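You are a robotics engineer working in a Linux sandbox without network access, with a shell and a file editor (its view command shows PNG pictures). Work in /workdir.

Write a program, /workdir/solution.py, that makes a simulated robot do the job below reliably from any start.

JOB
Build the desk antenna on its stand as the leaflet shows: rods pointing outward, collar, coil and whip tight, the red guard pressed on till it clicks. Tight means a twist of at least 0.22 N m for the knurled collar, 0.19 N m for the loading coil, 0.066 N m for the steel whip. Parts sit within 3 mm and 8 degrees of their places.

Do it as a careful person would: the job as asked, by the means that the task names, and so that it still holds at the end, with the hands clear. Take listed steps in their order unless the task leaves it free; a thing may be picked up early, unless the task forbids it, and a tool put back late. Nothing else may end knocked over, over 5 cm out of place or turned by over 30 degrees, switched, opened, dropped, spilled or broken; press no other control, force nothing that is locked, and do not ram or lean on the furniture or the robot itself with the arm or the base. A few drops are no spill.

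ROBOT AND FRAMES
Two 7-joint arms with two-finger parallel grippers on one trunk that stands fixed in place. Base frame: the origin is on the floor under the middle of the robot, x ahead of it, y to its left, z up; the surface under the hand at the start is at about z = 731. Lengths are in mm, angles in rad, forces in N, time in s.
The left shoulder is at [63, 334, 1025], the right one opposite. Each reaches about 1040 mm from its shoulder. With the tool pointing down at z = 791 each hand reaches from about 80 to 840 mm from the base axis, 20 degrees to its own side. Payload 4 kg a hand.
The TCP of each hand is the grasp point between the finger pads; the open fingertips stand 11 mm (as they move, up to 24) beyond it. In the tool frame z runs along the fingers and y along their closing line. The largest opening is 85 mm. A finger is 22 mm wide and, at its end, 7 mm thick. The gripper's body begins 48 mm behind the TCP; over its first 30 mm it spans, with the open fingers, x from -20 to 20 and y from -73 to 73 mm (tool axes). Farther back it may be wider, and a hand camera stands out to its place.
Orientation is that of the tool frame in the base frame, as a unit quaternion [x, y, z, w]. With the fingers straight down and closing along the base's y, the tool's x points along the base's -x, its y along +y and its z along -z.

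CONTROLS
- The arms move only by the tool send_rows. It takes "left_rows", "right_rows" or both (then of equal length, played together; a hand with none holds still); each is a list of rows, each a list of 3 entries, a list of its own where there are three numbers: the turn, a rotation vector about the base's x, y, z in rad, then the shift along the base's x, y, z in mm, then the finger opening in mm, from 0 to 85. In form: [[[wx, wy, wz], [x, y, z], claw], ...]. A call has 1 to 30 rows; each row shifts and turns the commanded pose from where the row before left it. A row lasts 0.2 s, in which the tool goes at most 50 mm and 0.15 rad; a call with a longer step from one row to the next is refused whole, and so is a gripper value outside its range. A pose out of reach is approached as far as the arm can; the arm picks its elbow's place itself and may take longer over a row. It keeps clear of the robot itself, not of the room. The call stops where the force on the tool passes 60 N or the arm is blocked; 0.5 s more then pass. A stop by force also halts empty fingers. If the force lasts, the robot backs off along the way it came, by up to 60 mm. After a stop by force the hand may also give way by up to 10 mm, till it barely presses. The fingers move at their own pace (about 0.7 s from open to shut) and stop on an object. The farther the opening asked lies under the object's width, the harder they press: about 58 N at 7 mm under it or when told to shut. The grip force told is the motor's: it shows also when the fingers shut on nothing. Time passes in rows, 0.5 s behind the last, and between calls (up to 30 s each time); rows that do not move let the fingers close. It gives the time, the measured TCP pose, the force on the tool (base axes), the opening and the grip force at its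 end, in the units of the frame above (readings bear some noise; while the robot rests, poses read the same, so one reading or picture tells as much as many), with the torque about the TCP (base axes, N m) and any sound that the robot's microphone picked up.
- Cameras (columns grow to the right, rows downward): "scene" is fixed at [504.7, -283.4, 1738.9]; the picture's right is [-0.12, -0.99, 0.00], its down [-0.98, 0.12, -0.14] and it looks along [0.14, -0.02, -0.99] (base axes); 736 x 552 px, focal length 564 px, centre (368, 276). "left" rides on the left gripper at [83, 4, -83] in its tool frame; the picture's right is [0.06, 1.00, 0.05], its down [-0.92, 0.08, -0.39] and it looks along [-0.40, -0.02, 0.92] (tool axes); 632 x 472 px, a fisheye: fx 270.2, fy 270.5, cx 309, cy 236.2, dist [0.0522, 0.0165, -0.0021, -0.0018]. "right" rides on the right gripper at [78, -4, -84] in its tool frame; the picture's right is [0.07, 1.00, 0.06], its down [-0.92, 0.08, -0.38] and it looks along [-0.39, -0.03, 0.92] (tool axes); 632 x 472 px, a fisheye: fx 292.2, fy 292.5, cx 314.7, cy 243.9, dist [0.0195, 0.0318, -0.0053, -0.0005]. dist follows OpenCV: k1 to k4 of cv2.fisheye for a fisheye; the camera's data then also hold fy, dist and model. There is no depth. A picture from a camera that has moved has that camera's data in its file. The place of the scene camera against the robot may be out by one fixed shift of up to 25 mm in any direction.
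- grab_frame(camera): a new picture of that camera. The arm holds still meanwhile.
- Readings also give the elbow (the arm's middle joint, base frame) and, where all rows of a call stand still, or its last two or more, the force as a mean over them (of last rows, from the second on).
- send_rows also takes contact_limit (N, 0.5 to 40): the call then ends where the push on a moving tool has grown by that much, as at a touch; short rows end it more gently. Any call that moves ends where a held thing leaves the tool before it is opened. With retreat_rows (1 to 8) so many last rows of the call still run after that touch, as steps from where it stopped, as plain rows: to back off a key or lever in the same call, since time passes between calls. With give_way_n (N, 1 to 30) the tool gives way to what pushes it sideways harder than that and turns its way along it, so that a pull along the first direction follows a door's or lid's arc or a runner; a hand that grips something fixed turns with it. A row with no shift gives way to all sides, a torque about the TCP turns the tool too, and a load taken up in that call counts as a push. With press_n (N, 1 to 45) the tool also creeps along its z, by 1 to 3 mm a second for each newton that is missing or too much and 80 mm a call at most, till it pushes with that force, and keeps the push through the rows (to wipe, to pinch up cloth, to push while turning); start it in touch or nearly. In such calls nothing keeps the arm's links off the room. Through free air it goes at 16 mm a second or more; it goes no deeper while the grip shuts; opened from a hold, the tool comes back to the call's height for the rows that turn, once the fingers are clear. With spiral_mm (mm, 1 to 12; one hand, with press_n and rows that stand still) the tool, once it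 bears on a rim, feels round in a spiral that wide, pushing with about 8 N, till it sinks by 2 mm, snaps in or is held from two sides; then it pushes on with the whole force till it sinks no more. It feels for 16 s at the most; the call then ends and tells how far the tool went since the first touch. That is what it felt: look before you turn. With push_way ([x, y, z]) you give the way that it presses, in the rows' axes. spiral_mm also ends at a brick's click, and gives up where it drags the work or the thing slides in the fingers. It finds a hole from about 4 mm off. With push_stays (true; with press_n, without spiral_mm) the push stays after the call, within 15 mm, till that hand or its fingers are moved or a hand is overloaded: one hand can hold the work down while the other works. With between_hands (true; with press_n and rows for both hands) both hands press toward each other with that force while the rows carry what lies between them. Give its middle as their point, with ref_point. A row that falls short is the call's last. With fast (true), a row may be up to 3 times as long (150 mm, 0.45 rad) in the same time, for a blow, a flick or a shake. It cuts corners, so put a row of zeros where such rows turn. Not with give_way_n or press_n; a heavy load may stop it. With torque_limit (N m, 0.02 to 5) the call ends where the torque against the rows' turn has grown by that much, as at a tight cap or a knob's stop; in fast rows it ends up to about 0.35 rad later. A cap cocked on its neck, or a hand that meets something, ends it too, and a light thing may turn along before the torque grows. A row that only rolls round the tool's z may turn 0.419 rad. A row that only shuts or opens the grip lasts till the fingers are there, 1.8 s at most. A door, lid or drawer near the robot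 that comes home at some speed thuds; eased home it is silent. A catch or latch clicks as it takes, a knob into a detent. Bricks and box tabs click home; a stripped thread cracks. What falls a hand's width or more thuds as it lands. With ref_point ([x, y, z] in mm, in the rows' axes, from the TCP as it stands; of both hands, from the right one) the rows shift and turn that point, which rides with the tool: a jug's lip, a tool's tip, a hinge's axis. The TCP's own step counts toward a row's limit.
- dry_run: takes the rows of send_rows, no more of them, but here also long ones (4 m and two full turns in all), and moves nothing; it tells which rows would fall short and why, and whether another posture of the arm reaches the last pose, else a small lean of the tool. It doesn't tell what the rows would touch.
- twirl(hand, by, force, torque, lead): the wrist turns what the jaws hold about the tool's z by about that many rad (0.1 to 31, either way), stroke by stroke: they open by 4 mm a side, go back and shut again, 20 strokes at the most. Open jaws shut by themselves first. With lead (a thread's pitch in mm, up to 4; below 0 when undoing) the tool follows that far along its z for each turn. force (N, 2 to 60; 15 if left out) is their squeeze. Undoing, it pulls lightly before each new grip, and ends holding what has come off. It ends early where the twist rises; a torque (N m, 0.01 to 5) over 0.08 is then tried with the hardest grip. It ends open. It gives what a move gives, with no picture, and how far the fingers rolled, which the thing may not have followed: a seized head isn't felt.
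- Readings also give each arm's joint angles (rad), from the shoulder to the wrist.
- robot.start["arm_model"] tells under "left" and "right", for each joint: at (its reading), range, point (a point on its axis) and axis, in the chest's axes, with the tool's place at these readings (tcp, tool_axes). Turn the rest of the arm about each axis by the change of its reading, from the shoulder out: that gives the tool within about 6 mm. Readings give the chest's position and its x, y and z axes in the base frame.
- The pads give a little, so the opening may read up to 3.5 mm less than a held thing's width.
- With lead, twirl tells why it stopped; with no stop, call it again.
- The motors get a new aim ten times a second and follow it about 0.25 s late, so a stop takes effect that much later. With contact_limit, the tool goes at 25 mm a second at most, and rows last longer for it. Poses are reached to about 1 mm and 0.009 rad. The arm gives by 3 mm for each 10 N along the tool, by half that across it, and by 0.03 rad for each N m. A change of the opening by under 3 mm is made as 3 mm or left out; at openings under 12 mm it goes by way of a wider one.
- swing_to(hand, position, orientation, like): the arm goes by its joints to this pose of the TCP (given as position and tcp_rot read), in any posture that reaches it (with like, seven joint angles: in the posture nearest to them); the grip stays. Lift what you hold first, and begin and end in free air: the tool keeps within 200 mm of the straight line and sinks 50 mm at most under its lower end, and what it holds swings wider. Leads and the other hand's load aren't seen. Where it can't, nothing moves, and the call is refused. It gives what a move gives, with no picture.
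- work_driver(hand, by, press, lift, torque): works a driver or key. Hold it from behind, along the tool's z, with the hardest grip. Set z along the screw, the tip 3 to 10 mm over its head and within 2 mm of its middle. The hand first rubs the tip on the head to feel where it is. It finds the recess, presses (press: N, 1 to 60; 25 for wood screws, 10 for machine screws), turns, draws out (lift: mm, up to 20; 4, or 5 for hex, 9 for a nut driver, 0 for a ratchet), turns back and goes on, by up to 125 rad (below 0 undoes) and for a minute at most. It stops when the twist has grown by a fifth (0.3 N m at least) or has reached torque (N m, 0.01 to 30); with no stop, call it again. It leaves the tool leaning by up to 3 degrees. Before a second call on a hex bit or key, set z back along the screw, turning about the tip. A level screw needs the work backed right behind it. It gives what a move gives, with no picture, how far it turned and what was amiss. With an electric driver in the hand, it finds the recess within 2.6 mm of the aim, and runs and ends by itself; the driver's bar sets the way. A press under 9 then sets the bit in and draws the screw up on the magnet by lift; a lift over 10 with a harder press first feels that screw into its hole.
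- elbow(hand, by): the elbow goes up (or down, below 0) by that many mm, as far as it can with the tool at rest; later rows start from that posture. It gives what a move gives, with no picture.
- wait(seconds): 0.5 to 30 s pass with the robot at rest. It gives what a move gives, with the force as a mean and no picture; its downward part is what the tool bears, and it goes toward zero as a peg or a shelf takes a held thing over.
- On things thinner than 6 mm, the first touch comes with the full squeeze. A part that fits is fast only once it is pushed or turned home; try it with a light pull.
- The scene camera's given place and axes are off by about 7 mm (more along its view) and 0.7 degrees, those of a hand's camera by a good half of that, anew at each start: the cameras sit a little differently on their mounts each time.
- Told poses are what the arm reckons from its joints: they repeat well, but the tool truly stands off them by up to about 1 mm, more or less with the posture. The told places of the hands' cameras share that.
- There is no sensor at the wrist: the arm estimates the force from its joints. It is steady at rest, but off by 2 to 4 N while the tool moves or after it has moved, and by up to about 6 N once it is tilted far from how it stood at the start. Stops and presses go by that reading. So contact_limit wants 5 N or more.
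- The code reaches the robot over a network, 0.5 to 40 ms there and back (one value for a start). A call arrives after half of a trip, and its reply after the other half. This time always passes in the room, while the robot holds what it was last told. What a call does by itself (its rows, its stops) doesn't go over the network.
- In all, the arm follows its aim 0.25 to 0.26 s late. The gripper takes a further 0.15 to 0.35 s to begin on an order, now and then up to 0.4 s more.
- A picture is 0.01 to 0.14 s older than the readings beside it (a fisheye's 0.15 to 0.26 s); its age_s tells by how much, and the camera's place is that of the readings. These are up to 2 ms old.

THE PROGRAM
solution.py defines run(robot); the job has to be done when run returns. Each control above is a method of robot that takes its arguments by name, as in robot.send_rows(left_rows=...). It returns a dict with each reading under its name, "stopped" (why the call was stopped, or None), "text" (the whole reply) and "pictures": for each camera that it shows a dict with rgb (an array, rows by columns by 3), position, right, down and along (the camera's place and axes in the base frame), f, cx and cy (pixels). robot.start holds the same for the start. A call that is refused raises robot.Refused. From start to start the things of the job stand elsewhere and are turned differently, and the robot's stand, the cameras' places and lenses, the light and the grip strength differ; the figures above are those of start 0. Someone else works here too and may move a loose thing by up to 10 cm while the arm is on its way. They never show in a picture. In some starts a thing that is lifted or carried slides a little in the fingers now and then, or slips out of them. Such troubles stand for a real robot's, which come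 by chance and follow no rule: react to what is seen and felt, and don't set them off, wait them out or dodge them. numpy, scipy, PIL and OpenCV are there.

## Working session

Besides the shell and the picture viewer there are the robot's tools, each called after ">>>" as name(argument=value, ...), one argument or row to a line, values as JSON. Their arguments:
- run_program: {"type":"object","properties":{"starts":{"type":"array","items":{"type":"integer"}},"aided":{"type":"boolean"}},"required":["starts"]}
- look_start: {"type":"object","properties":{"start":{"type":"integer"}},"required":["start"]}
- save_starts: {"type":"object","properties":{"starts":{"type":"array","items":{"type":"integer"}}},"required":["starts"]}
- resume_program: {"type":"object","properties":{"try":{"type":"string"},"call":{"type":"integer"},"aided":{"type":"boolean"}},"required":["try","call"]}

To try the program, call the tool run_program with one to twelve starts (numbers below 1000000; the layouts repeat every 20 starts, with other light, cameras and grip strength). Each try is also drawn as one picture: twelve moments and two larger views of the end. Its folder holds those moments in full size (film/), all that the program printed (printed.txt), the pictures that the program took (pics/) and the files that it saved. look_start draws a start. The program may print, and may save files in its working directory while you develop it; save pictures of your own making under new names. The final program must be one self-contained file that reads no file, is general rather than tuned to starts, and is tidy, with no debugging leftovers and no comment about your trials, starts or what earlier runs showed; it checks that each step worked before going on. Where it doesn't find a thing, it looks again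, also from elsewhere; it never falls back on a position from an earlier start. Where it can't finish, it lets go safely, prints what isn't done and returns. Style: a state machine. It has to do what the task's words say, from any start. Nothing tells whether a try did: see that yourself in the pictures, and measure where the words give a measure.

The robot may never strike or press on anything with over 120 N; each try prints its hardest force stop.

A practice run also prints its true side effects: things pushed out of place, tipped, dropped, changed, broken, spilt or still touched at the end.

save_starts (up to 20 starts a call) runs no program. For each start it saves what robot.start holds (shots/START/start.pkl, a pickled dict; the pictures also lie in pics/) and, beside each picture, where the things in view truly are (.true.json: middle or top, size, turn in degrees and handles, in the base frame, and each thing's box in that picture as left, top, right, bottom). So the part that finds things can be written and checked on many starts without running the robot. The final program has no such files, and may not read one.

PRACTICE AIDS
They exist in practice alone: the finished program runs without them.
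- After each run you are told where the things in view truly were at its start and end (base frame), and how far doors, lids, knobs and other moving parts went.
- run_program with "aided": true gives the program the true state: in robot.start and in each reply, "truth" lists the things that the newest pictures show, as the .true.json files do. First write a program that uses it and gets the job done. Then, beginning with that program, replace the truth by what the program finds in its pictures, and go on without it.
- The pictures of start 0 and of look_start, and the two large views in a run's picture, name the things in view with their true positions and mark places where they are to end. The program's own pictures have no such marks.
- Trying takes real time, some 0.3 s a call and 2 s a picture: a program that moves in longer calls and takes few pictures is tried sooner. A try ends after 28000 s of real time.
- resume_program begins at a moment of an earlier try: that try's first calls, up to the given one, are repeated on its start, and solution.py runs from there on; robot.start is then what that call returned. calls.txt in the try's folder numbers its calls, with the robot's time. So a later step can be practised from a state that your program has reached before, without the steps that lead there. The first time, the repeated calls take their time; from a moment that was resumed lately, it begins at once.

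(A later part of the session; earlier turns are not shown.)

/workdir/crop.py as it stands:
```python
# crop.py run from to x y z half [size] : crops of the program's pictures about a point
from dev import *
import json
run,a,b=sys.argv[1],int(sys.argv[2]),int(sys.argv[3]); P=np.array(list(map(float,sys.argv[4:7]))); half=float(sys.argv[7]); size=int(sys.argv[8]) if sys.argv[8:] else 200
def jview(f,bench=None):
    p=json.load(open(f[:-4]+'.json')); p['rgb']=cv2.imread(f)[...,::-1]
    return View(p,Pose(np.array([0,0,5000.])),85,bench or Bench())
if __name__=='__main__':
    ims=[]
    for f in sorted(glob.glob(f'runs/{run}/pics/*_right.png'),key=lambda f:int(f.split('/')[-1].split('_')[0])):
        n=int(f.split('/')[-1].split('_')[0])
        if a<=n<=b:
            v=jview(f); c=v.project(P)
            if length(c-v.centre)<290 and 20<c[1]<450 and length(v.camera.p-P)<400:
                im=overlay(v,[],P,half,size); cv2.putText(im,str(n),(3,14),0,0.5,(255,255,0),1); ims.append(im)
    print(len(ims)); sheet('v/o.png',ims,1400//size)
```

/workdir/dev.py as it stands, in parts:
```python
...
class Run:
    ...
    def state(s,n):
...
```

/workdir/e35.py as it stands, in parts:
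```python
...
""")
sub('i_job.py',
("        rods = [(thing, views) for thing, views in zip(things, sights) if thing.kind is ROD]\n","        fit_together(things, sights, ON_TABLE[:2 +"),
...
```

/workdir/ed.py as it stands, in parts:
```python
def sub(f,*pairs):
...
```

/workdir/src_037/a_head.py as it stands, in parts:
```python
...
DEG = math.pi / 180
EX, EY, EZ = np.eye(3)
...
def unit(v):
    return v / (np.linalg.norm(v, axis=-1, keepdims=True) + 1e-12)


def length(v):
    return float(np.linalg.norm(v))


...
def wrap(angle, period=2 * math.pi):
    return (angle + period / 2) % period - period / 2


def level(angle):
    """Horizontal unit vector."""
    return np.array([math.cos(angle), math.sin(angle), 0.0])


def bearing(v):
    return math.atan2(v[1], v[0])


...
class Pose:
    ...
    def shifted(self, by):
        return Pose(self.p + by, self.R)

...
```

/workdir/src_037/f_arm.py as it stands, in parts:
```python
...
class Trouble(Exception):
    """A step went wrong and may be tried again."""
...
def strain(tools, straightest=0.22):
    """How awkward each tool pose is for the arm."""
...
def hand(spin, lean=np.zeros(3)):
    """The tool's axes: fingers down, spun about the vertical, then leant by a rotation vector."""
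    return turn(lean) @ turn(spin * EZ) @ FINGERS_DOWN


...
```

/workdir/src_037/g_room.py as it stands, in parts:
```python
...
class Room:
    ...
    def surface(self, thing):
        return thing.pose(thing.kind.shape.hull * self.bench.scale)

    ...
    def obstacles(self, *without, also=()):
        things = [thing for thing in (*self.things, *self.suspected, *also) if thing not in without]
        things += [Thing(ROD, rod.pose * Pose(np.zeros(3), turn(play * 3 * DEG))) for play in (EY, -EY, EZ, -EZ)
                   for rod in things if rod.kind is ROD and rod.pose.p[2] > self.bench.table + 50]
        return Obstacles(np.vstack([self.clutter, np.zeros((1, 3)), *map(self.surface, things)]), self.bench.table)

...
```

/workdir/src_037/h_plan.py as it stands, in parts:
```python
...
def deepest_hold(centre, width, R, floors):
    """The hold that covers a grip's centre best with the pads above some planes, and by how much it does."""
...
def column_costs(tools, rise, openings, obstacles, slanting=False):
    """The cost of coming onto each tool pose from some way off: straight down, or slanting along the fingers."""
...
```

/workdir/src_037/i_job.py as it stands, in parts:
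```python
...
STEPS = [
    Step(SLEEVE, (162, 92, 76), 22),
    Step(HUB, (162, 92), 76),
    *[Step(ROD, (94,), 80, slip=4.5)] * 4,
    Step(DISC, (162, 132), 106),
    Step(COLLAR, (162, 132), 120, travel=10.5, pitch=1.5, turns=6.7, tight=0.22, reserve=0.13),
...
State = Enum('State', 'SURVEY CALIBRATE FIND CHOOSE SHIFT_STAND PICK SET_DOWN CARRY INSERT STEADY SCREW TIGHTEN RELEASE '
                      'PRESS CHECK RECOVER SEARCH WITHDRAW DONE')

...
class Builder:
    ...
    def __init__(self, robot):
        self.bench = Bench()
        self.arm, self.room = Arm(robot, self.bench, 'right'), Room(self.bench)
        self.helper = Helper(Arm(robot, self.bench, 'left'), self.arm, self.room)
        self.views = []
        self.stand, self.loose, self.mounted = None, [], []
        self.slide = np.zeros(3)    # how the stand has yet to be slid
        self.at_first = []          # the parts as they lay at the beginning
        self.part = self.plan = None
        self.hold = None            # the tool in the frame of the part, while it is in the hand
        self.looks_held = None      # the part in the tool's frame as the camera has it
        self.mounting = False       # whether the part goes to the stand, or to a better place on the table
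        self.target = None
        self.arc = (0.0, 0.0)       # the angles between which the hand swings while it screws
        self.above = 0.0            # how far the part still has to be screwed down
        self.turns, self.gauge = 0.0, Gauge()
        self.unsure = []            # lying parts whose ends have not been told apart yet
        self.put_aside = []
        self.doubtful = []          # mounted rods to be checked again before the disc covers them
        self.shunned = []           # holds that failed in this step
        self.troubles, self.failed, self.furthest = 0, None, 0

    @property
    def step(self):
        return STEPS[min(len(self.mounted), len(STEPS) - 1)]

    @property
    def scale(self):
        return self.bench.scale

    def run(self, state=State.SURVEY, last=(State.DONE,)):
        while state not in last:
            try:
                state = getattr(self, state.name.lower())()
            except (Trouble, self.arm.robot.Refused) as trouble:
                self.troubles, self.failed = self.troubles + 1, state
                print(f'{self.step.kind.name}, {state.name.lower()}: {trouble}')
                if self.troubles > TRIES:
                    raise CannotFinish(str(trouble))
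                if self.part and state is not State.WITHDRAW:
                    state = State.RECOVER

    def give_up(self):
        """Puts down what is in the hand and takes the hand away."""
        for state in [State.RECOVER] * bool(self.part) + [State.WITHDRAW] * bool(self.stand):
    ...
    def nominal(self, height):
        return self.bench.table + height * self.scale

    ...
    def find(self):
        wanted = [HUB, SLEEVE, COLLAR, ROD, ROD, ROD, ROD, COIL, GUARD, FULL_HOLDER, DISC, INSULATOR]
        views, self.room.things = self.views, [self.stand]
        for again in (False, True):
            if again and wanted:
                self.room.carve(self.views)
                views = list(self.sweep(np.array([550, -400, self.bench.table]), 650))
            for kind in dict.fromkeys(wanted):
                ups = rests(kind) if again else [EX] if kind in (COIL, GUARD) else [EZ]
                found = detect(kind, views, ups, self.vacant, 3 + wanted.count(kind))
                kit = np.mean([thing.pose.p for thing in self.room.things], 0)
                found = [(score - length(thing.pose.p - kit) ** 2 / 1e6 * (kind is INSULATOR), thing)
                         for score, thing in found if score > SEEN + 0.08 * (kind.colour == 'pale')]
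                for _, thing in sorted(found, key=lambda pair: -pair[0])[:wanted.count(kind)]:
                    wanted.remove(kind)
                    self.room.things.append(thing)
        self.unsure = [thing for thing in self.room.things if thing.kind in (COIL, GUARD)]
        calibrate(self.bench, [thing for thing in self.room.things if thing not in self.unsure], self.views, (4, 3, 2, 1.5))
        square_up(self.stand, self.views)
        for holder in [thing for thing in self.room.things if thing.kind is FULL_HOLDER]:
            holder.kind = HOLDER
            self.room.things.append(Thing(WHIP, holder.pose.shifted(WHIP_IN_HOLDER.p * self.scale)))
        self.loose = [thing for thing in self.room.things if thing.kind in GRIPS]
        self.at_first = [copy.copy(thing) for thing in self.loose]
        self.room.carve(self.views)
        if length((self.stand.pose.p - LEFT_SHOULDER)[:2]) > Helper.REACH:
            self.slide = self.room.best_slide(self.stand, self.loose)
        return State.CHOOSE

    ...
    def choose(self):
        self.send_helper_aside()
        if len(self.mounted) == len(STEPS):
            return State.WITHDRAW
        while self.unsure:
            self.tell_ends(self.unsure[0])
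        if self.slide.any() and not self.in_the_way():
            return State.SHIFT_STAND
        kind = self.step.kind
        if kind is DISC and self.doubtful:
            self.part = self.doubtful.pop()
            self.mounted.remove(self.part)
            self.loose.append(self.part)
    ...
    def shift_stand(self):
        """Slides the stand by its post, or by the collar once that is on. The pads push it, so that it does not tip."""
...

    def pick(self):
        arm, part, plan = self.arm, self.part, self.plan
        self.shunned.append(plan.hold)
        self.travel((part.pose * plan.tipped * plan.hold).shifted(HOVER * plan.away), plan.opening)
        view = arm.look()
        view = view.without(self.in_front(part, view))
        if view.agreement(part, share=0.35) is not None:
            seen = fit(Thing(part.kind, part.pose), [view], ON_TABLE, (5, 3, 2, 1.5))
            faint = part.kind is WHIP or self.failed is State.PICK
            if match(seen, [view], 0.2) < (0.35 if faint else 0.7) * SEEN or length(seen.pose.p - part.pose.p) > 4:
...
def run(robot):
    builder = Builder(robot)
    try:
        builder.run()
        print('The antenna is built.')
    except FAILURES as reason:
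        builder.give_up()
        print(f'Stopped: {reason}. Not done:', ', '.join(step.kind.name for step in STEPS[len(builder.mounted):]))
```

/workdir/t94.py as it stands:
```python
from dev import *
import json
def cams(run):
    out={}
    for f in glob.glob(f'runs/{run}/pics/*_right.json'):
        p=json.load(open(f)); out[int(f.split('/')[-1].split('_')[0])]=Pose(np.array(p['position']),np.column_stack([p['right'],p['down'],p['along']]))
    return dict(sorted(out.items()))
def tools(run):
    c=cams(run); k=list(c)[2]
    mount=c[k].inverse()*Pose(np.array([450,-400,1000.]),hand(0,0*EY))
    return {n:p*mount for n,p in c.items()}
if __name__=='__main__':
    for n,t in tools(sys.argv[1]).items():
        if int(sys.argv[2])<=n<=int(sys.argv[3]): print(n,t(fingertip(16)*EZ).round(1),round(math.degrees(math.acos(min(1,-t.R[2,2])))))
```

```bash
cd /workdir && cat > t97.py <<'E'
from dev import *
out=[]
for d in sorted(glob.glob('runs/03[015]_*')):
    try: r=Run(d.split('/')[-1])
    except Exception as e: continue
    S=[t for c in r.calls if c for t in (c[2].get('truth') or []) if t['name']=='antenna stand']
    if S: out.append(f"{d[-3:]}:{length((np.array(S[-1]['centre'])-S[0]['centre'])[:2]):.0f}mm/{wrap(S[-1]['yaw']-S[0]['yaw'],360):.0f}")
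print(*out)
E
python3 t97.py
cat > e36.py <<'E'
from ed import sub
sub('i_job.py',
"'PRESS CHECK RECOVER SEARCH WITHDRAW DONE')", "'PRESS CHECK RECOVER SEARCH RETURN_STAND WITHDRAW DONE')",
"""        self.slide = np.zeros(3)    # how the stand has yet to be slid
""","""        self.home = None            # where the stand stood at the beginning
        self.slide = np.zeros(3)    # how it has yet to be slid
""",
"""        self.at_first = [copy.copy(thing) for thing in self.loose]
""","""        self.home, self.at_first = self.stand.pose.p, [copy.copy(thing) for thing in self.loose]
""",
"""        if len(self.mounted) == len(STEPS):
            return State.WITHDRAW
""","""        if len(self.mounted) == len(STEPS):
            return State.RETURN_STAND if self.astray else State.WITHDRAW
""",
"""    def pick(self):
""","""    @property
    def astray(self):
        return length(self.home - self.stand.pose.p) > 42

    def return_stand(self):
        \"\"\"Slides the finished antenna back, to just short of where its stand stood.\"\"\"
        way = self.home - self.stand.pose.p
        self.slide = way - 20 * unit(way)
        self.shift_stand()
        if self.astray:
            raise Trouble('the stand is not back in its place')
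        return State.WITHDRAW

    def pick(self):
""",
"""        print(f'Stopped: {reason}. Not done:', ', '.join(step.kind.name for step in STEPS[len(builder.mounted):]))
""","""        undone = ', '.join(step.kind.name for step in STEPS[len(builder.mounted):])
        print(f'Stopped: {reason}. Not done:', undone or 'tidying up')
""")
E
python3 e36.py && ./build.sh dev && ls runs | grep -E "start(108|111|128|131|148|151)$"; ls runs/030_start128/snap | sort -n | tail -4; ls runs/030_start131/snap | sort -n | tail -4
```

```text
103:3mm/0 107:5mm/-3 115:7mm/-1 118:3mm/0 119:9mm/-5 120:3mm/-1 122:5mm/1 124:7mm/-1 125:13mm/-10 126:3mm/1 128:149mm/-2 131:84mm/-6 119:8mm/0 121:5mm/-2 123:12mm/-1 127:7mm/-4 129:5mm/1 130:3mm/1 132:3mm/-1 133:4mm/-3 134:11mm/-4 136:2mm/0 101:4mm/-2 103:3mm/0 107:3mm/-2 109:3mm/2 110:3mm/1 112:3mm/-2 140:3mm/-1 153:1mm/0 157:6mm/2 158:7mm/0
028_start108
028_start111
030_start128
030_start131
032_start148
032_start151
1057_press.pkl
1069_check.pkl
1070_choose.pkl
1070_withdraw.pkl
926_press.pkl
949_check.pkl
950_choose.pkl
950_withdraw.pkl
```

```bash
cd /workdir && cat > t98.py <<'E'
from dev import *
for run,n,home in (('030_start128',1070,(710,-550)),('030_start131',950,(679,-483))):
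    r=Run(run); B=self=r.state(n); foot=B.stand.pose.p; way=np.r_[home,foot[2]]-foot; slide=way-20*unit(way)
    floor,width=B.nominal(122),29.5*B.scale; rise=B.nominal(232)-floor+15
    options=np.array(list(itertools.product((-90,90),(0,-20,20),(0,-20,20,-36,36,-44,44,-52,52,-60,60))))*DEG
    axes=[hand(bearing(slide)+side+off,lean*level(bearing(slide)+off)) for side,off,lean in options]
    tools=[deepest_hold(np.array([*foot[:2],floor+11]),width,R,[(EZ,floor)])[0] for R in axes]
    a=column_costs(tools,rise,width+20,B.room.obstacles()); b=strain([t.shifted(slide) for t in tools])
    print(run,slide)
    for o,x,y in zip(options,a,b):
        if np.isfinite(x): print(o/DEG,round(x,1),round(y,1))
    ant=[B.stand,*B.mounted]; ob=B.room.obstacles(*ant)
    for t in ant[:6]: print(t.kind.name,[round(ob.tree.query(B.room.surface(t)+s*slide)[0].min()) for s in (0,.5,.8,1,1.15)])
E
python3 t98.py
```

```text
030_start128 [  74.35 -105.18    0.  ]
[-90.   0.  36.] 1.9 0.0
[-90.   0.  44.] 0.7 0.0
[-90.   0.  52.] 4.1 0.0
[-90.   0.  60.] 8.8 0.0
[-90. -20.  36.] 5.1 0.3
[-90. -20.  44.] 4.1 4.6
[-90. -20.  52.] 7.4 inf
[-90. -20.  60.] 7.5 7.0
[-90.  20.  36.] 1.1 0.0
[-90.  20.  44.] 0.0 0.0
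[-90.  20.  52.] 0.0 0.0
[-90.  20.  60.] 0.1 0.0
[ 90. -20.  60.] 8.8 8.1
[ 90.  20. -36.] 11.1 inf
[90. 20. 52.] 0.1 0.1
[90. 20. 60.] 0.2 0.3
stand [137, 107, 81, 61, 48]
sleeve [178, 148, 122, 102, 89]
hub [173, 132, 107, 91, 80]
rod [191, 158, 130, 113, 102]
rod [167, 132, 123, 122, 123]
rod [108, 53, 26, 12, 14]
030_start131 [ 41.33 -48.57   0.  ]
[-90.   0.  36.] 2.3 0.0
[-90.   0.  44.] 0.0 0.0
[-90.   0.  52.] 1.3 0.0
[-90.   0.  60.] 0.4 0.0
[-90. -20.  36.] 3.9 0.3
[-90. -20.  44.] 8.6 5.0
[-90. -20.  52.] 5.1 inf
[-90. -20.  60.] 5.1 3.5
[-90.  20.  36.] 2.2 0.0
[-90.  20.  44.] 0.0 0.0
[-90.  20.  52.] 0.0 0.0
[-90.  20.  60.] 0.0 0.0
[90.  0. 52.] 5.2 0.7
[90.  0. 60.] 7.6 1.7
[ 90. -20.  60.] 10.1 7.9
[ 90.  20. -36.] 12.3 3.8
[90. 20. 52.] 0.5 0.2
[90. 20. 60.] 0.1 0.2
stand [132, 105, 90, 80, 73]
sleeve [179, 152, 137, 127, 120]
hub [171, 148, 133, 123, 114]
rod [101, 80, 68, 58, 52]
rod [220, 196, 180, 168, 159]
rod [199, 175, 161, 152, 145]
```

>>> run_program(
  starts=[208,211,228,231],
  aided=true,
)

```text
start 208: the program ran to its end; ended at 1522 s after 953 calls; force stops 0; side effects: none; picture: runs/043_start208/film.png
truly, at the start (base frame, mm): antenna stand middle [710.0, -550.0, 817.0], turned -93.0 degrees; copper sleeve middle [662.0, -346.0, 766.0], turned -50.0 degrees; cross hub middle [695.0, -183.0, 751.0], turned 132.0 degrees; radial rod middle [516.0, -692.0, 754.0], turned -110.0 degrees; radial rod middle [578.0, -453.0, 754.0], turned -90.0 degrees; radial rod middle [354.0, -603.0, 754.0], turned -137.0 degrees; radial rod middle [449.0, -383.0, 754.0], turned -119.0 degrees; clamp disc middle [495.0, -216.0, 749.0], turned -109.0 degrees; insulator middle [576.0, -363.0, 751.0], turned 5.0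 degrees; knurled collar middle [530.0, -153.0, 749.0], turned -155.0 degrees; loading coil middle [511.0, -387.0, 754.0], turned 90.0 degrees; steel whip middle [689.0, -729.0, 791.0], turned -61.0 degrees; tip guard middle [685.0, -427.0, 749.0], turned -84.0 degrees; radial holder middle [468.0, -634.0, 751.0], turned -94.0 degrees; training pack middle [642.0, -92.0, 785.0], turned -59.0 degrees; training pack middle [681.0, -68.0, 785.0], turned -59.0 degrees
truly, at the end (base frame, mm): antenna stand middle [697.0, -533.0, 817.0], turned -100.0 degrees; copper sleeve middle [697.0, -533.0, 787.0], turned 95.0 degrees; cross hub middle [697.0, -532.0, 821.0], turned -100.0 degrees; radial rod middle [685.0, -593.0, 828.0], turned -100.0 degrees; radial rod middle [758.0, -544.0, 828.0], turned -10.0 degrees; radial rod middle [708.0, -471.0, 828.0], turned 79.0 degrees; radial rod middle [636.0, -521.0, 829.0], turned 169.0 degrees; clamp disc middle [697.0, -532.0, 847.0], turned 110.0 degrees; insulator middle [697.0, -533.0, 875.0], turned 136.0 degrees; knurled collar middle [697.0, -533.0, 860.0], turned 60.0 degrees; loading coil middle [697.0, -533.0, 907.0], turned 97.0 degrees; steel whip middle [697.0, -533.0, 966.0], turned 91.0 degrees; tip guard middle [697.0, -533.0, 1007.0], turned 129.0 degrees; radial holder middle [468.0, -634.0, 751.0], turned -94.0 degrees; whip holder middle [689.0, -729.0, 751.0], turned -87.0 degrees; power supply middle [536.0, 155.0, 760.0], turned -91.0 degrees
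The antenna is built.

start 211: the program ran to its end; ended at 1357 s after 834 calls; force stops 0; side effects: none; picture: runs/043_start211/film.png
truly, at the start (base frame, mm): antenna stand middle [679.0, -483.0, 827.0], turned 177.0 degrees; copper sleeve middle [494.0, -519.0, 769.0], turned -102.0 degrees; cross hub middle [624.0, -173.0, 751.0], turned -154.0 degrees; radial rod middle [498.0, -280.0, 755.0], turned 76.0 degrees; radial rod middle [343.0, -717.0, 755.0], turned -92.0 degrees; radial rod middle [299.0, -566.0, 755.0], turned 176.0 degrees; radial rod middle [651.0, -686.0, 755.0], turned -115.0 degrees; clamp disc middle [682.0, -307.0, 748.0], turned -73.0 degrees; insulator middle [573.0, -297.0, 751.0], turned 156.0 degrees; knurled collar middle [722.0, -379.0, 748.0], turned -34.0 degrees; loading coil middle [603.0, -384.0, 755.0], turned -2.0 degrees; steel whip middle [576.0, -754.0, 797.0], turned -151.0 degrees; tip guard middle [729.0, -655.0, 748.0], turned 2.0 degrees; training pack middle [628.0, -14.0, 782.0], turned -111.0 degrees; training pack middle [669.0, -29.0, 782.0], turned -111.0 degrees; training pack middle [710.0, -45.0, 782.0], turned -111.0 degrees
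truly, at the end (base frame, mm): antenna stand middle [643.0, -461.0, 827.0], turned 175.0 degrees; copper sleeve middle [643.0, -461.0, 792.0], turned -75.0 degrees; cross hub middle [643.0, -461.0, 832.0], turned 175.0 degrees; radial rod middle [636.0, -533.0, 841.0], turned -96.0 degrees; radial rod middle [650.0, -390.0, 840.0], turned 85.0 degrees; radial rod middle [572.0, -455.0, 840.0], turned 174.0 degrees; radial rod middle [715.0, -468.0, 840.0], turned -5.0 degrees; clamp disc middle [642.0, -461.0, 862.0], turned -80.0 degrees; insulator middle [643.0, -461.0, 894.0], turned -2.0 degrees; knurled collar middle [643.0, -461.0, 877.0], turned 77.0 degrees; loading coil middle [643.0, -461.0, 931.0], turned -140.0 degrees; steel whip middle [643.0, -461.0, 999.0], turned -40.0 degrees; tip guard middle [643.0, -461.0, 1047.0], turned 99.0 degrees; radial holder middle [515.0, -693.0, 751.0], turned -161.0 degrees; whip holder middle [576.0, -754.0, 751.0], turned -84.0 degrees
The antenna is built.

start 228: the program ran to its end; ended at 1303 s after 771 calls; force stops 0; side effects: none; picture: runs/043_start228/film.png
truly, at the start (base frame, mm): antenna stand middle [710.0, -550.0, 817.0], turned -93.0 degrees; copper sleeve middle [662.0, -346.0, 766.0], turned -50.0 degrees; cross hub middle [695.0, -183.0, 751.0], turned 132.0 degrees; radial rod middle [516.0, -692.0, 754.0], turned -110.0 degrees; radial rod middle [578.0, -453.0, 754.0], turned -90.0 degrees; radial rod middle [354.0, -603.0, 754.0], turned -137.0 degrees; radial rod middle [449.0, -383.0, 754.0], turned -119.0 degrees; clamp disc middle [495.0, -216.0, 749.0], turned -109.0 degrees; insulator middle [576.0, -363.0, 751.0], turned 5.0 degrees; knurled collar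 middle [530.0, -153.0, 749.0], turned -155.0 degrees; loading coil middle [511.0, -387.0, 754.0], turned 90.0 degrees; steel whip middle [689.0, -729.0, 791.0], turned -61.0 degrees; tip guard middle [685.0, -427.0, 749.0], turned -84.0 degrees; training pack middle [642.0, -92.0, 785.0], turned -59.0 degrees; radial holder middle [468.0, -634.0, 751.0], turned -94.0 degrees; power supply middle [536.0, 155.0, 760.0], turned -91.0 degrees
truly, at the end (base frame, mm): antenna stand middle [700.0, -533.0, 817.0], turned -96.0 degrees; copper sleeve middle [699.0, -533.0, 787.0], turned 99.0 degrees; cross hub middle [700.0, -533.0, 821.0], turned 175.0 degrees; radial rod middle [762.0, -538.0, 828.0], turned -5.0 degrees; radial rod middle [706.0, -471.0, 829.0], turned 84.0 degrees; radial rod middle [694.0, -594.0, 828.0], turned -95.0 degrees; radial rod middle [639.0, -527.0, 828.0], turned 175.0 degrees; clamp disc middle [700.0, -534.0, 847.0], turned 83.0 degrees; insulator middle [700.0, -534.0, 875.0], turned -78.0 degrees; knurled collar middle [700.0, -533.0, 860.0], turned 64.0 degrees; loading coil middle [700.0, -533.0, 907.0], turned 106.0 degrees; steel whip middle [700.0, -533.0, 966.0], turned 81.0 degrees; tip guard middle [700.0, -534.0, 1007.0], turned -126.0 degrees; radial holder middle [468.0, -634.0, 751.0], turned -94.0 degrees; whip holder middle [689.0, -729.0, 751.0], turned -87.0 degrees; power supply middle [536.0, 155.0, 760.0], turned -91.0 degrees
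The antenna is built.

start 231: the program ran to its end; ended at 1376 s after 826 calls; force stops 0; side effects: none; picture: runs/043_start231/film.png
truly, at the start (base frame, mm): antenna stand middle [679.0, -483.0, 827.0], turned 177.0 degrees; copper sleeve middle [494.0, -519.0, 769.0], turned -102.0 degrees; cross hub middle [624.0, -173.0, 751.0], turned -154.0 degrees; radial rod middle [498.0, -281.0, 755.0], turned 76.0 degrees; radial rod middle [343.0, -717.0, 755.0], turned -92.0 degrees; radial rod middle [299.0, -566.0, 755.0], turned 176.0 degrees; radial rod middle [651.0, -686.0, 755.0], turned -115.0 degrees; clamp disc middle [682.0, -308.0, 748.0], turned -73.0 degrees; insulator middle [573.0, -297.0, 751.0], turned 156.0 degrees; knurled collar middle [722.0, -379.0, 748.0], turned -34.0 degrees; loading coil middle [603.0, -385.0, 755.0], turned -2.0 degrees; steel whip middle [576.0, -754.0, 797.0], turned -151.0 degrees; tip guard middle [728.0, -655.0, 748.0], turned 2.0 degrees; training pack middle [628.0, -14.0, 782.0], turned -111.0 degrees; training pack middle [669.0, -29.0, 782.0], turned -111.0 degrees; training pack middle [710.0, -45.0, 782.0], turned -111.0 degrees
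truly, at the end (base frame, mm): antenna stand middle [663.0, -459.0, 827.0], turned 175.0 degrees; copper sleeve middle [664.0, -460.0, 792.0], turned -75.0 degrees; cross hub middle [663.0, -459.0, 832.0], turned -6.0 degrees; radial rod middle [669.0, -387.0, 840.0], turned 85.0 degrees; radial rod middle [656.0, -530.0, 840.0], turned -96.0 degrees; radial rod middle [592.0, -450.0, 841.0], turned 172.0 degrees; radial rod middle [734.0, -465.0, 840.0], turned -6.0 degrees; clamp disc middle [664.0, -459.0, 862.0], turned 148.0 degrees; insulator middle [664.0, -459.0, 894.0], turned 107.0 degrees; knurled collar middle [664.0, -459.0, 877.0], turned 23.0 degrees; loading coil middle [664.0, -459.0, 931.0], turned 134.0 degrees; steel whip middle [664.0, -459.0, 999.0], turned -152.0 degrees; tip guard middle [664.0, -459.0, 1047.0], turned -107.0 degrees; radial holder middle [515.0, -693.0, 751.0], turned -161.0 degrees; whip holder middle [576.0, -754.0, 751.0], turned -84.0 degrees
The antenna is built.
```

```bash
cd /workdir && for s in 208 211 228 231; do echo "== $s"; grep -E "twisted|^(sleeve|hub|rod|disc|collar|insulator|coil|whip|guard), |Traceback" runs/043_start$s/log.txt | cut -c1-120; sed -n '/^> return_stand/,$p' runs/043_start$s/log.txt | cut -c1-170; done; cat > t99.py <<'E'
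from dev import *
for run in sys.argv[1:]:
    r=Run(run); f=glob.glob(r.dir+'/snap/*_return_stand.pkl')
    if not f: continue
    n0=min(int(x.split('/')[-1].split('_')[0]) for x in f); print(run)
    for n in range(n0-1,len(r.calls)):
        T={t['name']:t for t in r.calls[n][2].get('truth') or []}
        if 'antenna stand' in T:
            s=T['antenna stand']; print(n,np.array(s['centre']),'yaw',s['yaw'],'tilt',s['tilt'],*[f"{k.split()[-1]} {wrap(T[k]['yaw']-s['yaw'],360):.1f} z{T[k]['centre'][2]-s['centre'][2]:.1f}" for k in('knurled collar','loading coil','steel whip','tip guard') if k in T])
E
python3 t99.py 043_start208 043_start211 043_start228 043_start231
```

```text
== 208
sleeve, pick: the fingers shut to 0 mm instead of 13
rod, carry: the part slipped out of the fingers
collar: twisted with 0.58 +- 0.07 N m
coil: twisted with 0.67 +- 0.11 N m
whip: twisted with 0.53 +- 0.11 N m
> return_stand guard call 939 cpu 141 wall 2332
> shift_stand guard call 939 cpu 141 wall 2332
  # 940 1490.1 1 [ 609.3 -414.1 1069.9] F [-1.4  0.8 -0.5] T 0.03 w 47.2 0 q [-0.1  0.1  1.6 -0. ]   
  # 942 1496.6 30 [ 601.9 -421.3  995.4] F [-1.7 -0.7  2.2] T -0.01 w 47.2 0 q [ 0.1 -1.   0.9 -1.3]   
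  # 943 1497.3 1 [ 602.1 -421.3  995.9] F [-1.6 -0.8  2.1] T -0.01 w 47.2 0 q [ 0.1 -1.   0.9 -1.3]   
  # 944 pic
= locate_stand True [ 610.8 -415.8  742.1] stan[-0.2  0.2 -0.6] y-100 t0 
  # 945 1503.8 24 contact=8 [ 605.3 -421.3  878.3] F [-2.  -1.2  2.6] T 0.0 w 47.2 0 q [-0.  -1.3  0.7 -0.9]   
  # 946 1505.2 1 [ 605.1 -421.   878.5] F [-2.8 -0.6  3.1] T -0.08 w 27.6 59 q [-0.  -1.3  0.7 -0.9]   
  # 947 1511.7 30 contact=20 [ 691.5 -537.9  878.3] F [-2.5  0.8  2.4] T 0.04 w 27.6 59 q [ 0.1 -1.   1.  -1.2]   
  # 948 1512.8 1 [ 691.6 -538.4  878.8] F [-2.9 -1.1  3.7] T -0.17 w 47.2 0 q [ 0.1 -1.1  1.  -1.2]   
  # 949 1515.1 9 [ 691.6 -538.3  994.4] F [-0.8 -1.7  3.4] T -0.01 w 47.2 0 q [ 0.1 -0.9  1.1 -1.4]   
  # 950 pic
= locate_stand True [ 697.9 -532.9  742.1] stan[ 0.9  0.1 -0.6] y-100 t0 
> withdraw guard call 950 cpu 144 wall 2370
  # 951 1517.7 1 [ 691.5 -538.5  994. ] F [-0.8 -1.7  3.5] T -0.01 w 85.2 0 q [ 0.1 -0.9  1.1 -1.4]   
  # 953 1522.4 21 [ 478.6 -736.4 1072.4] F [-0.2  1.4  0. ] T 0.07 w 85.2 0 q [ 0.2 -0.1  1.7  0.1]   
The antenna is built.
== 211
collar: twisted with 0.60 +- 0.07 N m
coil, pick: the coil is no longer where it was
coil: twisted with 0.79 +- 0.11 N m
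whip: twisted with 0.56 +- 0.11 N m
== 228
sleeve, pick: the sleeve is no longer where it was
collar: twisted with 0.60 +- 0.07 N m
coil: twisted with 0.62 +- 0.08 N m
whip: twisted with 0.45 +- 0.11 N m
> return_stand guard call 757 cpu 105 wall 2131
> shift_stand guard call 757 cpu 105 wall 2131
  # 758 1271.2 1 [ 618.6 -420.9 1073.5] F [-1.1 -1.   0.8] T 0.01 w 47.2 0 q [-0.3  0.2  1.7 -0.1]   
  # 760 1277.8 30 [ 613.8 -427.6  995.2] F [-0.3 -1.2  0.8] T 0.28 w 47.2 0 q [-0.1 -0.9  0.8 -1.4]   
  # 761 1278.5 1 [ 613.7 -427.6  995.1] F [-0.2 -1.2  0.8] T 0.28 w 47.2 0 q [-0.1 -0.9  0.8 -1.4]   
  # 762 pic
= locate_stand True [ 620.2 -421.5  742.6] stan[ 0.2 -0.5 -0.1] y-96 t0 
  # 763 1285.2 24 contact=8 [ 613.5 -428.1  880.1] F [ 0.1 -0.4  0.2] T 0.17 w 47.2 0 q [-0.3 -1.1  0.6 -1. ]   
  # 764 1286.7 1 [ 612.7 -427.   879.9] F [-0.8  2.   0.1] T 0.33 w 27.6 64 q [-0.3 -1.1  0.6 -1. ]   
  # 765 1292.8 28 contact=20 [ 692.  -538.8  880. ] F [-2.3  3.   0.5] T 0.22 w 27.6 64 q [-0.1 -0.9  0.9 -1.3]   
  # 766 1294.0 1 [ 692.6 -540.2  879.9] F [-0.5 -0.5  0.6] T 0.14 w 47.2 0 q [-0.1 -0.9  0.8 -1.3]   
  # 767 1296.3 9 [ 692.2 -539.2  996.2] F [0.1 0.5 0.2] T 0.1 w 47.2 0 q [-0.  -0.8  1.  -1.5]   
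  # 768 pic
= locate_stand True [ 700.  -532.9  742.6] stan[ 0.   0.1 -0.1] y-96 t0 
> withdraw guard call 768 cpu 107 wall 2166
  # 769 1298.7 1 [ 691.9 -539.4  996.7] F [-0.2  0.4  0.1] T 0.08 w 85.2 0 q [-0.  -0.8  1.  -1.5]   
  # 771 1303.5 21 [ 479.9 -738.  1072.4] F [-0.1  0.1 -0.4] T 0.09 w 85.2 0 q [-0.   0.   1.7  0. ]   
The antenna is built.
== 231
hub, carry: the part slipped out of the fingers
collar: twisted with 0.78 +- 0.11 N m
coil: twisted with 0.53 +- 0.08 N m
whip: twisted with 0.47 +- 0.11 N m
> return_stand guard call 812 cpu 138 wall 2228
> shift_stand guard call 812 cpu 138 wall 2228
  # 813 1345.5 1 [ 627.7 -423.7 1112.2] F [-0.5  0.5 -1.1] T -0.25 w 51.9 0 q [-0.1  0.1  1.8 -0. ]   
  # 815 1352.1 30 [ 623.8 -430.5 1026.2] F [-1.1 -1.7 -1.1] T 0.07 w 51.9 0 q [ 0.  -0.9  1.  -1.4]   
  # 816 1352.8 1 [ 623.9 -430.5 1026.7] F [-1.1 -1.7 -1.2] T 0.07 w 51.9 0 q [ 0.  -0.9  1.  -1.4]   
  # 817 pic
= locate_stand True [ 629.  -423.1  740.4] stan[-1.  -0.1 -0.7] y174 t0 
  # 818 1360.0 27 contact=8 [ 621.1 -428.   893.6] F [ 0.9 -1.7 -1.9] T 0.24 w 51.9 0 q [-0.1 -1.1  0.8 -1. ]   
  # 819 1361.3 1 [ 621.8 -429.2  894.2] F [ 2.2 -2.9 -1.3] T 0.04 w 31.2 49 q [-0.1 -1.1  0.8 -1. ]   
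  # 820 1364.3 12 contact=20 [ 655.6 -466.2  893.9] F [-4.3  2.5 -1.4] T 0.29 w 31.2 50 q [-0.  -1.1  0.9 -1.1]   
  # 821 1366.2 1 [ 655.6 -466.1  894. ] F [ 1.  -2.9 -2.4] T 0.3 w 51.1 0 q [-0.  -1.1  0.9 -1.1]   
  # 822 1368.8 10 [ 657.1 -472.  1026.8] F [-0.4 -2.4 -2.6] T 0.05 w 51.1 0 q [ 0.1 -0.9  1.1 -1.4]   
  # 823 pic
= locate_stand True [ 662.6 -460.2  740.4] stan[-0.4 -1.2 -0.7] y175 t0 
> withdraw guard call 823 cpu 141 wall 2258
  # 824 1371.2 1 [ 657.1 -472.1 1026.5] F [-0.4 -2.4 -2.6] T 0.05 w 85.0 0 q [ 0.1 -0.9  1.1 -1.4]   
  # 826 1376.0 21 [ 463.2 -684.4 1070.5] F [ 1.5  0.7 -0.8] T -0.1 w 85.0 0 q [ 0.1 -0.   1.6  0. ]   
The antenna is built.
043_start208
938 [ 611. -416.  817.] yaw -100.0 tilt 0 collar 160.0 z43.0 coil -163.0 z90.0 whip -169.0 z149.0 guard -130.0 z190.0
939 [ 611. -416.  817.] yaw -100.0 tilt 0 collar 160.0 z43.0 coil -163.0 z90.0 whip -169.0 z149.0 guard -130.0 z190.0
940 [ 611. -416.  817.] yaw -100.0 tilt 0 collar 160.0 z43.0 coil -163.0 z90.0 whip -169.0 z149.0 guard -130.0 z190.0
941 [ 611. -416.  817.] yaw -100.0 tilt 0 collar 160.0 z43.0 coil -163.0 z90.0 whip -169.0 z149.0 guard -130.0 z190.0
942 [ 611. -416.  817.] yaw -100.0 tilt 0 collar 160.0 z43.0 coil -163.0 z90.0 whip -169.0 z149.0 guard -130.0 z190.0
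943 [ 611. -416.  817.] yaw -100.0 tilt 0 collar 160.0 z43.0 coil -163.0 z90.0 whip -169.0 z149.0 guard -130.0 z190.0
944 [ 611. -416.  817.] yaw -100.0 tilt 0 collar 160.0 z43.0 coil -163.0 z90.0 whip -169.0 z149.0 guard -130.0 z190.0
945 [ 611. -416.  817.] yaw -100.0 tilt 0 collar 160.0 z43.0 coil -163.0 z90.0 whip -169.0 z149.0 guard -130.0 z190.0
946 [ 611. -416.  817.] yaw -100.0 tilt 0 collar 160.0 z43.0 coil -163.0 z90.0 whip -169.0 z149.0 guard -131.0 z190.0
947 [ 697. -533.  817.] yaw -100.0 tilt 0 collar 160.0 z43.0 coil -163.0 z90.0 whip -169.0 z149.0 guard -131.0 z190.0
948 [ 697. -533.  817.] yaw -100.0 tilt 0 collar 160.0 z43.0 coil -163.0 z90.0 whip -169.0 z149.0 guard -131.0 z190.0
949 [ 697. -533.  817.] yaw -100.0 tilt 0 collar 160.0 z43.0 coil -163.0 z90.0 whip -169.0 z149.0 guard -131.0 z190.0
950 [ 697. -533.  817.] yaw -100.0 tilt 0 collar 160.0 z43.0 coil -163.0 z90.0 whip -169.0 z149.0 guard -131.0 z190.0
951 [ 697. -533.  817.] yaw -100.0 tilt 0 collar 160.0 z43.0 coil -163.0 z90.0 whip -169.0 z149.0 guard -131.0 z190.0
952 [ 697. -533.  817.] yaw -100.0 tilt 0 collar 160.0 z43.0 coil -163.0 z90.0 whip -169.0 z149.0 guard -131.0 z190.0
953 [ 697. -533.  817.] yaw -100.0 tilt 0 collar 160.0 z43.0 coil -163.0 z90.0 whip -169.0 z149.0 guard -131.0 z190.0
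043_start228
756 [ 620. -421.  817.] yaw -96.0 tilt 0 collar 160.0 z43.0 coil -157.0 z90.0 whip 177.0 z149.0 guard -30.0 z190.0
757 [ 620. -421.  817.] yaw -96.0 tilt 0 collar 160.0 z43.0 coil -157.0 z90.0 whip 177.0 z149.0 guard -30.0 z190.0
758 [ 620. -421.  817.] yaw -96.0 tilt 0 collar 160.0 z43.0 coil -157.0 z90.0 whip 177.0 z149.0 guard -30.0 z190.0
759 [ 620. -421.  817.] yaw -96.0 tilt 0 collar 160.0 z43.0 coil -157.0 z90.0 whip 177.0 z149.0 guard -30.0 z190.0
760 [ 620. -421.  817.] yaw -96.0 tilt 0 collar 160.0 z43.0 coil -157.0 z90.0 whip 177.0 z149.0 guard -30.0 z190.0
761 [ 620. -421.  817.] yaw -96.0 tilt 0 collar 160.0 z43.0 coil -157.0 z90.0 whip 177.0 z149.0 guard -30.0 z190.0
762 [ 620. -421.  817.] yaw -96.0 tilt 0 collar 160.0 z43.0 coil -157.0 z90.0 whip 177.0 z149.0 guard -30.0 z190.0
763 [ 620. -421.  817.] yaw -96.0 tilt 0 collar 160.0 z43.0 coil -157.0 z90.0 whip 177.0 z149.0 guard -30.0 z190.0
764 [ 621. -421.  817.] yaw -96.0 tilt 0 collar 160.0 z43.0 coil -157.0 z90.0 whip 177.0 z149.0 guard -30.0 z190.0
765 [ 699. -533.  817.] yaw -96.0 tilt 0 collar 160.0 z43.0 coil -157.0 z90.0 whip 177.0 z149.0 guard -30.0 z190.0
766 [ 700. -533.  817.] yaw -96.0 tilt 0 collar 160.0 z43.0 coil -158.0 z90.0 whip 177.0 z149.0 guard -30.0 z190.0
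767 [ 700. -533.  817.] yaw -96.0 tilt 0 collar 160.0 z43.0 coil -158.0 z90.0 whip 177.0 z149.0 guard -30.0 z190.0
768 [ 700. -533.  817.] yaw -96.0 tilt 0 collar 160.0 z43.0 coil -158.0 z90.0 whip 177.0 z149.0 guard -30.0 z190.0
769 [ 700. -533.  817.] yaw -96.0 tilt 0 collar 160.0 z43.0 coil -158.0 z90.0 whip 177.0 z149.0 guard -30.0 z190.0
770 [ 700. -533.  817.] yaw -96.0 tilt 0 collar 160.0 z43.0 coil -158.0 z90.0 whip 177.0 z149.0 guard -30.0 z190.0
771 [ 700. -533.  817.] yaw -96.0 tilt 0 collar 160.0 z43.0 coil -158.0 z90.0 whip 177.0 z149.0 guard -30.0 z190.0
043_start231
811 [ 630. -423.  827.] yaw 174.0 tilt 0 collar -151.0 z50.0 coil -41.0 z104.0 whip 33.0 z172.0 guard 78.0 z220.0
812 [ 630. -423.  827.] yaw 174.0 tilt 0 collar -151.0 z50.0 coil -41.0 z104.0 whip 33.0 z172.0 guard 78.0 z220.0
813 [ 630. -423.  827.] yaw 174.0 tilt 0 collar -151.0 z50.0 coil -41.0 z104.0 whip 33.0 z172.0 guard 78.0 z220.0
814 [ 630. -423.  827.] yaw 174.0 tilt 0 collar -151.0 z50.0 coil -41.0 z104.0 whip 33.0 z172.0 guard 78.0 z220.0
815 [ 630. -423.  827.] yaw 174.0 tilt 0 collar -151.0 z50.0 coil -41.0 z104.0 whip 33.0 z172.0 guard 78.0 z220.0
816 [ 630. -423.  827.] yaw 174.0 tilt 0 collar -151.0 z50.0 coil -41.0 z104.0 whip 33.0 z172.0 guard 78.0 z220.0
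817 [ 630. -423.  827.] yaw 174.0 tilt 0 collar -151.0 z50.0 coil -41.0 z104.0 whip 33.0 z172.0 guard 78.0 z220.0
818 [ 630. -423.  827.] yaw 174.0 tilt 0 collar -151.0 z50.0 coil -41.0 z104.0 whip 33.0 z172.0 guard 78.0 z220.0
819 [ 630. -423.  827.] yaw 174.0 tilt 0 collar -151.0 z50.0 coil -41.0 z104.0 whip 33.0 z172.0 guard 78.0 z220.0
820 [ 663. -459.  827.] yaw 175.0 tilt 0 collar -152.0 z50.0 coil -41.0 z104.0 whip 33.0 z172.0 guard 78.0 z220.0
821 [ 663. -459.  827.] yaw 175.0 tilt 0 collar -152.0 z50.0 coil -41.0 z104.0 whip 33.0 z172.0 guard 78.0 z220.0
822 [ 663. -459.  827.] yaw 175.0 tilt 0 collar -152.0 z50.0 coil -41.0 z104.0 whip 33.0 z172.0 guard 78.0 z220.0
823 [ 663. -459.  827.] yaw 175.0 tilt 0 collar -152.0 z50.0 coil -41.0 z104.0 whip 33.0 z172.0 guard 78.0 z220.0
824 [ 663. -459.  827.] yaw 175.0 tilt 0 collar -152.0 z50.0 coil -41.0 z104.0 whip 33.0 z172.0 guard 78.0 z220.0
825 [ 663. -459.  827.] yaw 175.0 tilt 0 collar -152.0 z50.0 coil -41.0 z104.0 whip 33.0 z172.0 guard 78.0 z220.0
826 [ 663. -459.  827.] yaw 175.0 tilt 0 collar -152.0 z50.0 coil -41.0 z104.0 whip 33.0 z172.0 guard 78.0 z220.0
```

```bash
cd /workdir && cat > t100.py <<'E'
from dev import *
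import re
for run in sys.argv[1:]:
    r=Run(run); L={}
    for c in r.calls:
        for t in (c[2].get('truth') or []) if c else []: L[t['name']]=t['yaw']
    s,c,k,w=(L[x] for x in('antenna stand','knurled collar','loading coil','steel whip'))
    print(run,'collar',wrap(c-s,360),'coil',wrap(k-s,360),'whip',wrap(w-k,360),re.findall(r'twisted with (\S+ \+- \S+)',open(r.dir+'/log.txt').read()))
    if run=='035_start157':
        seq=[]
        for n,c in enumerate(r.calls):
            T={t['name']:t for t in (c[2].get('truth') or [])} if c else {}
            if 'steel whip' in T and 'loading coil' in T and T['steel whip']['centre'][2]>950 and c[0]=='send_rows' and c[2]['right_grip_force']>10:
                seq.append(f"{wrap(T['steel whip']['yaw']-T['loading coil']['yaw'],360):.0f}@{c[2]['right_grip_force']:.0f}")
        print(*seq)
E
python3 t100.py 027_start17 029_start117 035_start157; python3 -c "print('197 collar',(-159-147+180)%360-180,'coil',121-147,'whip',-48-121)"; grep -n -B14 -A22 "fingers shut to 0" runs/043_start208/log.txt | cut -c1-150
```

```text
027_start17 collar 57.0 coil -34.0 whip 157.0 []
029_start117 collar 55.0 coil -43.0 whip 56.0 []
035_start157 collar 56.0 coil -34.0 whip 53.0 ['0.74 +- 0.11', '0.75 +- 0.11', '0.34 +- 0.08']
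-50@45 43@45 43@45 43@45 43@45 43@45 43@44 43@45 -159@45 -152@45 -153@46 -153@45 -152@45 -152@44 -152@45 -153@45 -152@45 -152@45 -152@45 -153@44 -153@44 -153@45 -153@19 137@20 137@18 57@18 57@17 -23@17 -23@17 -103@17 -103@18 177@18 176@18 96@18 96@18 16@18 16@18 -64@17 -63@18 -144@18 -143@18 136@18 137@18 57@18 57@18 -23@18 -23@17 -103@18 -103@18 177@18 177@18 97@17 97@18 52@18 52@18 53@18 52@45 53@45 52@45 53@45 53@44 53@45 53@44 53@44 53@45 53@45 53@44 53@45 53@45 53@45 53@45 53@45 53@45 53@44 53@45 53@44 53@45 53@45 53@45 53@45 53@44 53@45 53@45 53@45 53@44 53@45 53@45 53@31 53@32 53@31 53@35 53@35 53@35 53@32 53@32 53@32
197 collar 54 coil -26 whip -169
80-  # 105 145.5 18 [ 484.3 -436.8  802.8] F [0.  0.6 0.5] T -0.06 w 85.2 0 q [-0.6  0.6  0.8  0.7]   
81-  # 106 pic
82-   match tell_ends coil 0.38
83-  # 108 149.0 13 [ 639.5 -454.5  796.9] F [-0.9  0.6  0.3] T 0.0 w 85.2 0 q [-0.5  0.5  1.   0.4]   
84-  # 109 pic
85-   match tell_ends guard 0.68
86-= choose rod [ 577.8 -411.   742.1] mount=False cost 0.0 lean 0>0 open+16
87-> pick sleeve call 109 cpu 43 wall 207
88-  # 110 151.2 1 [ 639.5 -454.5  796.9] F [-0.9  0.6  0.3] T -0.01 w 28.8 0 q [-0.5  0.5  1.   0.4]   
89-  # 112 156.4 23 [ 578.3 -415.   820.5] F [-0.8  0.3  1.8] T 0.04 w 28.8 0 q [ 0.  -0.   0.9 -1.4]   
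90-  # 113 pic
91-   match pick rod 0.6
92-  # 114 159.0 10 contact=8 [ 577.7 -413.9  775.5] F [-0.5 -0.6  1.7] T 0.01 w 28.8 0 q [ 0.  -0.   0.8 -1.4]   
93-  # 115 160.1 1 [ 577.7 -413.9  775.5] F [-0.5 -0.5  1.7] T 0.01 w 0.0 48 q [ 0.  -0.   0.8 -1.4]   
94:sleeve, pick: the fingers shut to 0 mm instead of 13
95-> recover sleeve call 115 cpu 43 wall 215
96-  # 116 161.4 1 [ 577.7 -413.9  775.5] F [-0.5 -0.5  1.7] T 0.01 w 28.8 0 q [ 0.  -0.   0.8 -1.4]   
97-  # 117 162.7 4 [ 577.3 -413.6  821.1] F [-0.4  0.5  0.5] T -0.17 w 28.8 0 q [ 0.  -0.   0.9 -1.4]   
98-> search sleeve call 117 cpu 43 wall 216
99-  # 118 164.4 1 [ 577.3 -413.6  820.7] F [0.  0.4 1. ] T -0.14 w 84.8 0 q [ 0.  -0.   0.9 -1.4]   
100-  # 120 167.1 11 [ 564.2 -311.9  896.1] F [-0.3  0.   0.9] T 0.05 w 84.8 0 q [ 0.1  0.4  1.1 -1.5]   
101-  # 121 pic
102-  # 123 169.6 9 [ 524.9 -330.   897.6] F [ 0.3 -1.5  1.1] T -0.02 w 84.8 0 q [ 0.3  0.5  0.6 -2.1]   
103-  # 124 pic
104-   match look_alike rod 0.0
105-  # 126 179.5 30 [ 571.8 -533.5  867.1] F [-0.4  0.   0.7] T -0.04 w 84.8 0 q [-0.6  0.7  1.1  1.4]   
106-  # 127 180.6 3 [ 571.7 -533.4  836.2] F [0.7 2.3 2. ] T -0.08 w 84.8 0 q [-0.6  0.7  1.   1.3]   
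107-  # 128 pic
108-  # 130 187.4 30 [ 580.8 -476.3  836.5] F [ 0.1 -0.3 -0.3] T -0.2 w 84.8 0 q [ 0.  -0.2  0.8 -1.2]   
109-  # 131 189.3 7 [ 581.7 -468.8  835.8] F [-1.   0.6  0. ] T -0.11 w 84.8 0 q [ 0.1 -0.3  0.8 -1.5]   
110-  # 132 pic
111-  # 134 191.8 9 [ 570.3 -437.7  816.1] F [-0.2  0.9  0.2] T 0.1 w 84.8 0 q [ 0.2  0.1  0.8 -1.5]   
112-  # 135 pic
113-= settle_pose rod 0.56 [ 570.6 -499.2  742.1] [-0.  0. 10.]
114-   match look_alike rod 0.0
115-= examine True
116-= search [ 570.6 -499.2  742.1] up [-0.  0. 10.] rod[0.5 0.8 0. ] y-90 t0
```

```bash
cd /workdir && python3 t94.py 042_start182 760 1063 | tr '\n' ';'; python3 crop.py 042_start182 780 1063 496 -315 940 150 280
```

```text
771 [ 496.2 -316.8  937.7] 1;776 [ 815.9 -547.6  800.6] 30;784 [ 816.4 -546.6  755.7] 30;786 [ 816.1 -546.5  800.2] 30;789 [ 502.6 -319.9  950.8] 30;798 [ 501.1 -318.9  935.9] 30;805 [ 501.7 -318.6  935.8] 30;810 [ 501.7 -317.9  935.5] 30;817 [ 501.6 -319.   936. ] 30;824 [ 502.  -318.8  935.2] 30;829 [ 501.8 -318.   935.4] 30;836 [ 502.3 -318.5  934.7] 30;841 [ 502.9 -320.4  934.9] 30;848 [ 501.1 -317.6  934. ] 30;853 [ 500.3 -317.6  933.8] 30;859 [ 500.3 -316.8  933.8] 30;869 [ 501.9 -318.9  933.9] 30;876 [ 500.3 -317.5  934. ] 30;891 [ 494.2 -321.1  933.9] 30;898 [ 493.9 -321.9  934. ] 30;900 [ 493.3 -321.6  934.1] 30;916 [ 500.8 -320.6 1024.4] 30;920 [ 697.8 -525.4  780.5] 15;931 [ 698.7 -523.8  734.5] 15;936 [ 495.5 -312.8 1010.7] 75;943 [ 495.4 -312.2 1018.3] 75;948 [ 443.5 -312.2 1100.6] 25;957 [ 443.6 -315.3 1100.7] 25;960 [ 466.3 -282.7 1104.8] 25;965 [ 421.8 -244.5 1009. ] 25;968 [ 447.2 -324.1 1083.6] 25;971 [ 447.2 -308.1 1083.6] 25;974 [ 494.8 -247.2 1026.4] 12;977 [ 428.9 -313.6 1027.4] 12;980 [544.5  81.8 827. ] 25;983 [524.5 116.3 787.7] 25;986 [519.8  84.9 770.7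] 12;991 [571.7 114.6 787.1] 65;999 [534.3  91.2 883.6] 12;1002 [581.2  30.1 862.5] 25;1005 [543.1  80.2 831.6] 25;1008 [526.  115.6 791.3] 25;1011 [518.5  82.8 775. ] 12;1015 [572.  115.  787.2] 65;1022 [536.1  88.9 883.2] 12;1025 [581.6  29.2 862.3] 25;1028 [544.3  80.1 832.3] 25;1031 [525.3 114.7 791.1] 25;1034 [518.4  83.3 775.2] 12;1037 [534.5  88.1 883.1] 12;1040 [580.9  27.  863. ] 25;1043 [543.8  80.1 833.6] 25;1047 [524.9 114.3 794.2] 25;1050 [519.   84.8 777.1] 12;1054 [572.3 115.2 787.3] 65;1061 [573.3 116.5 745.4] 65;28
```

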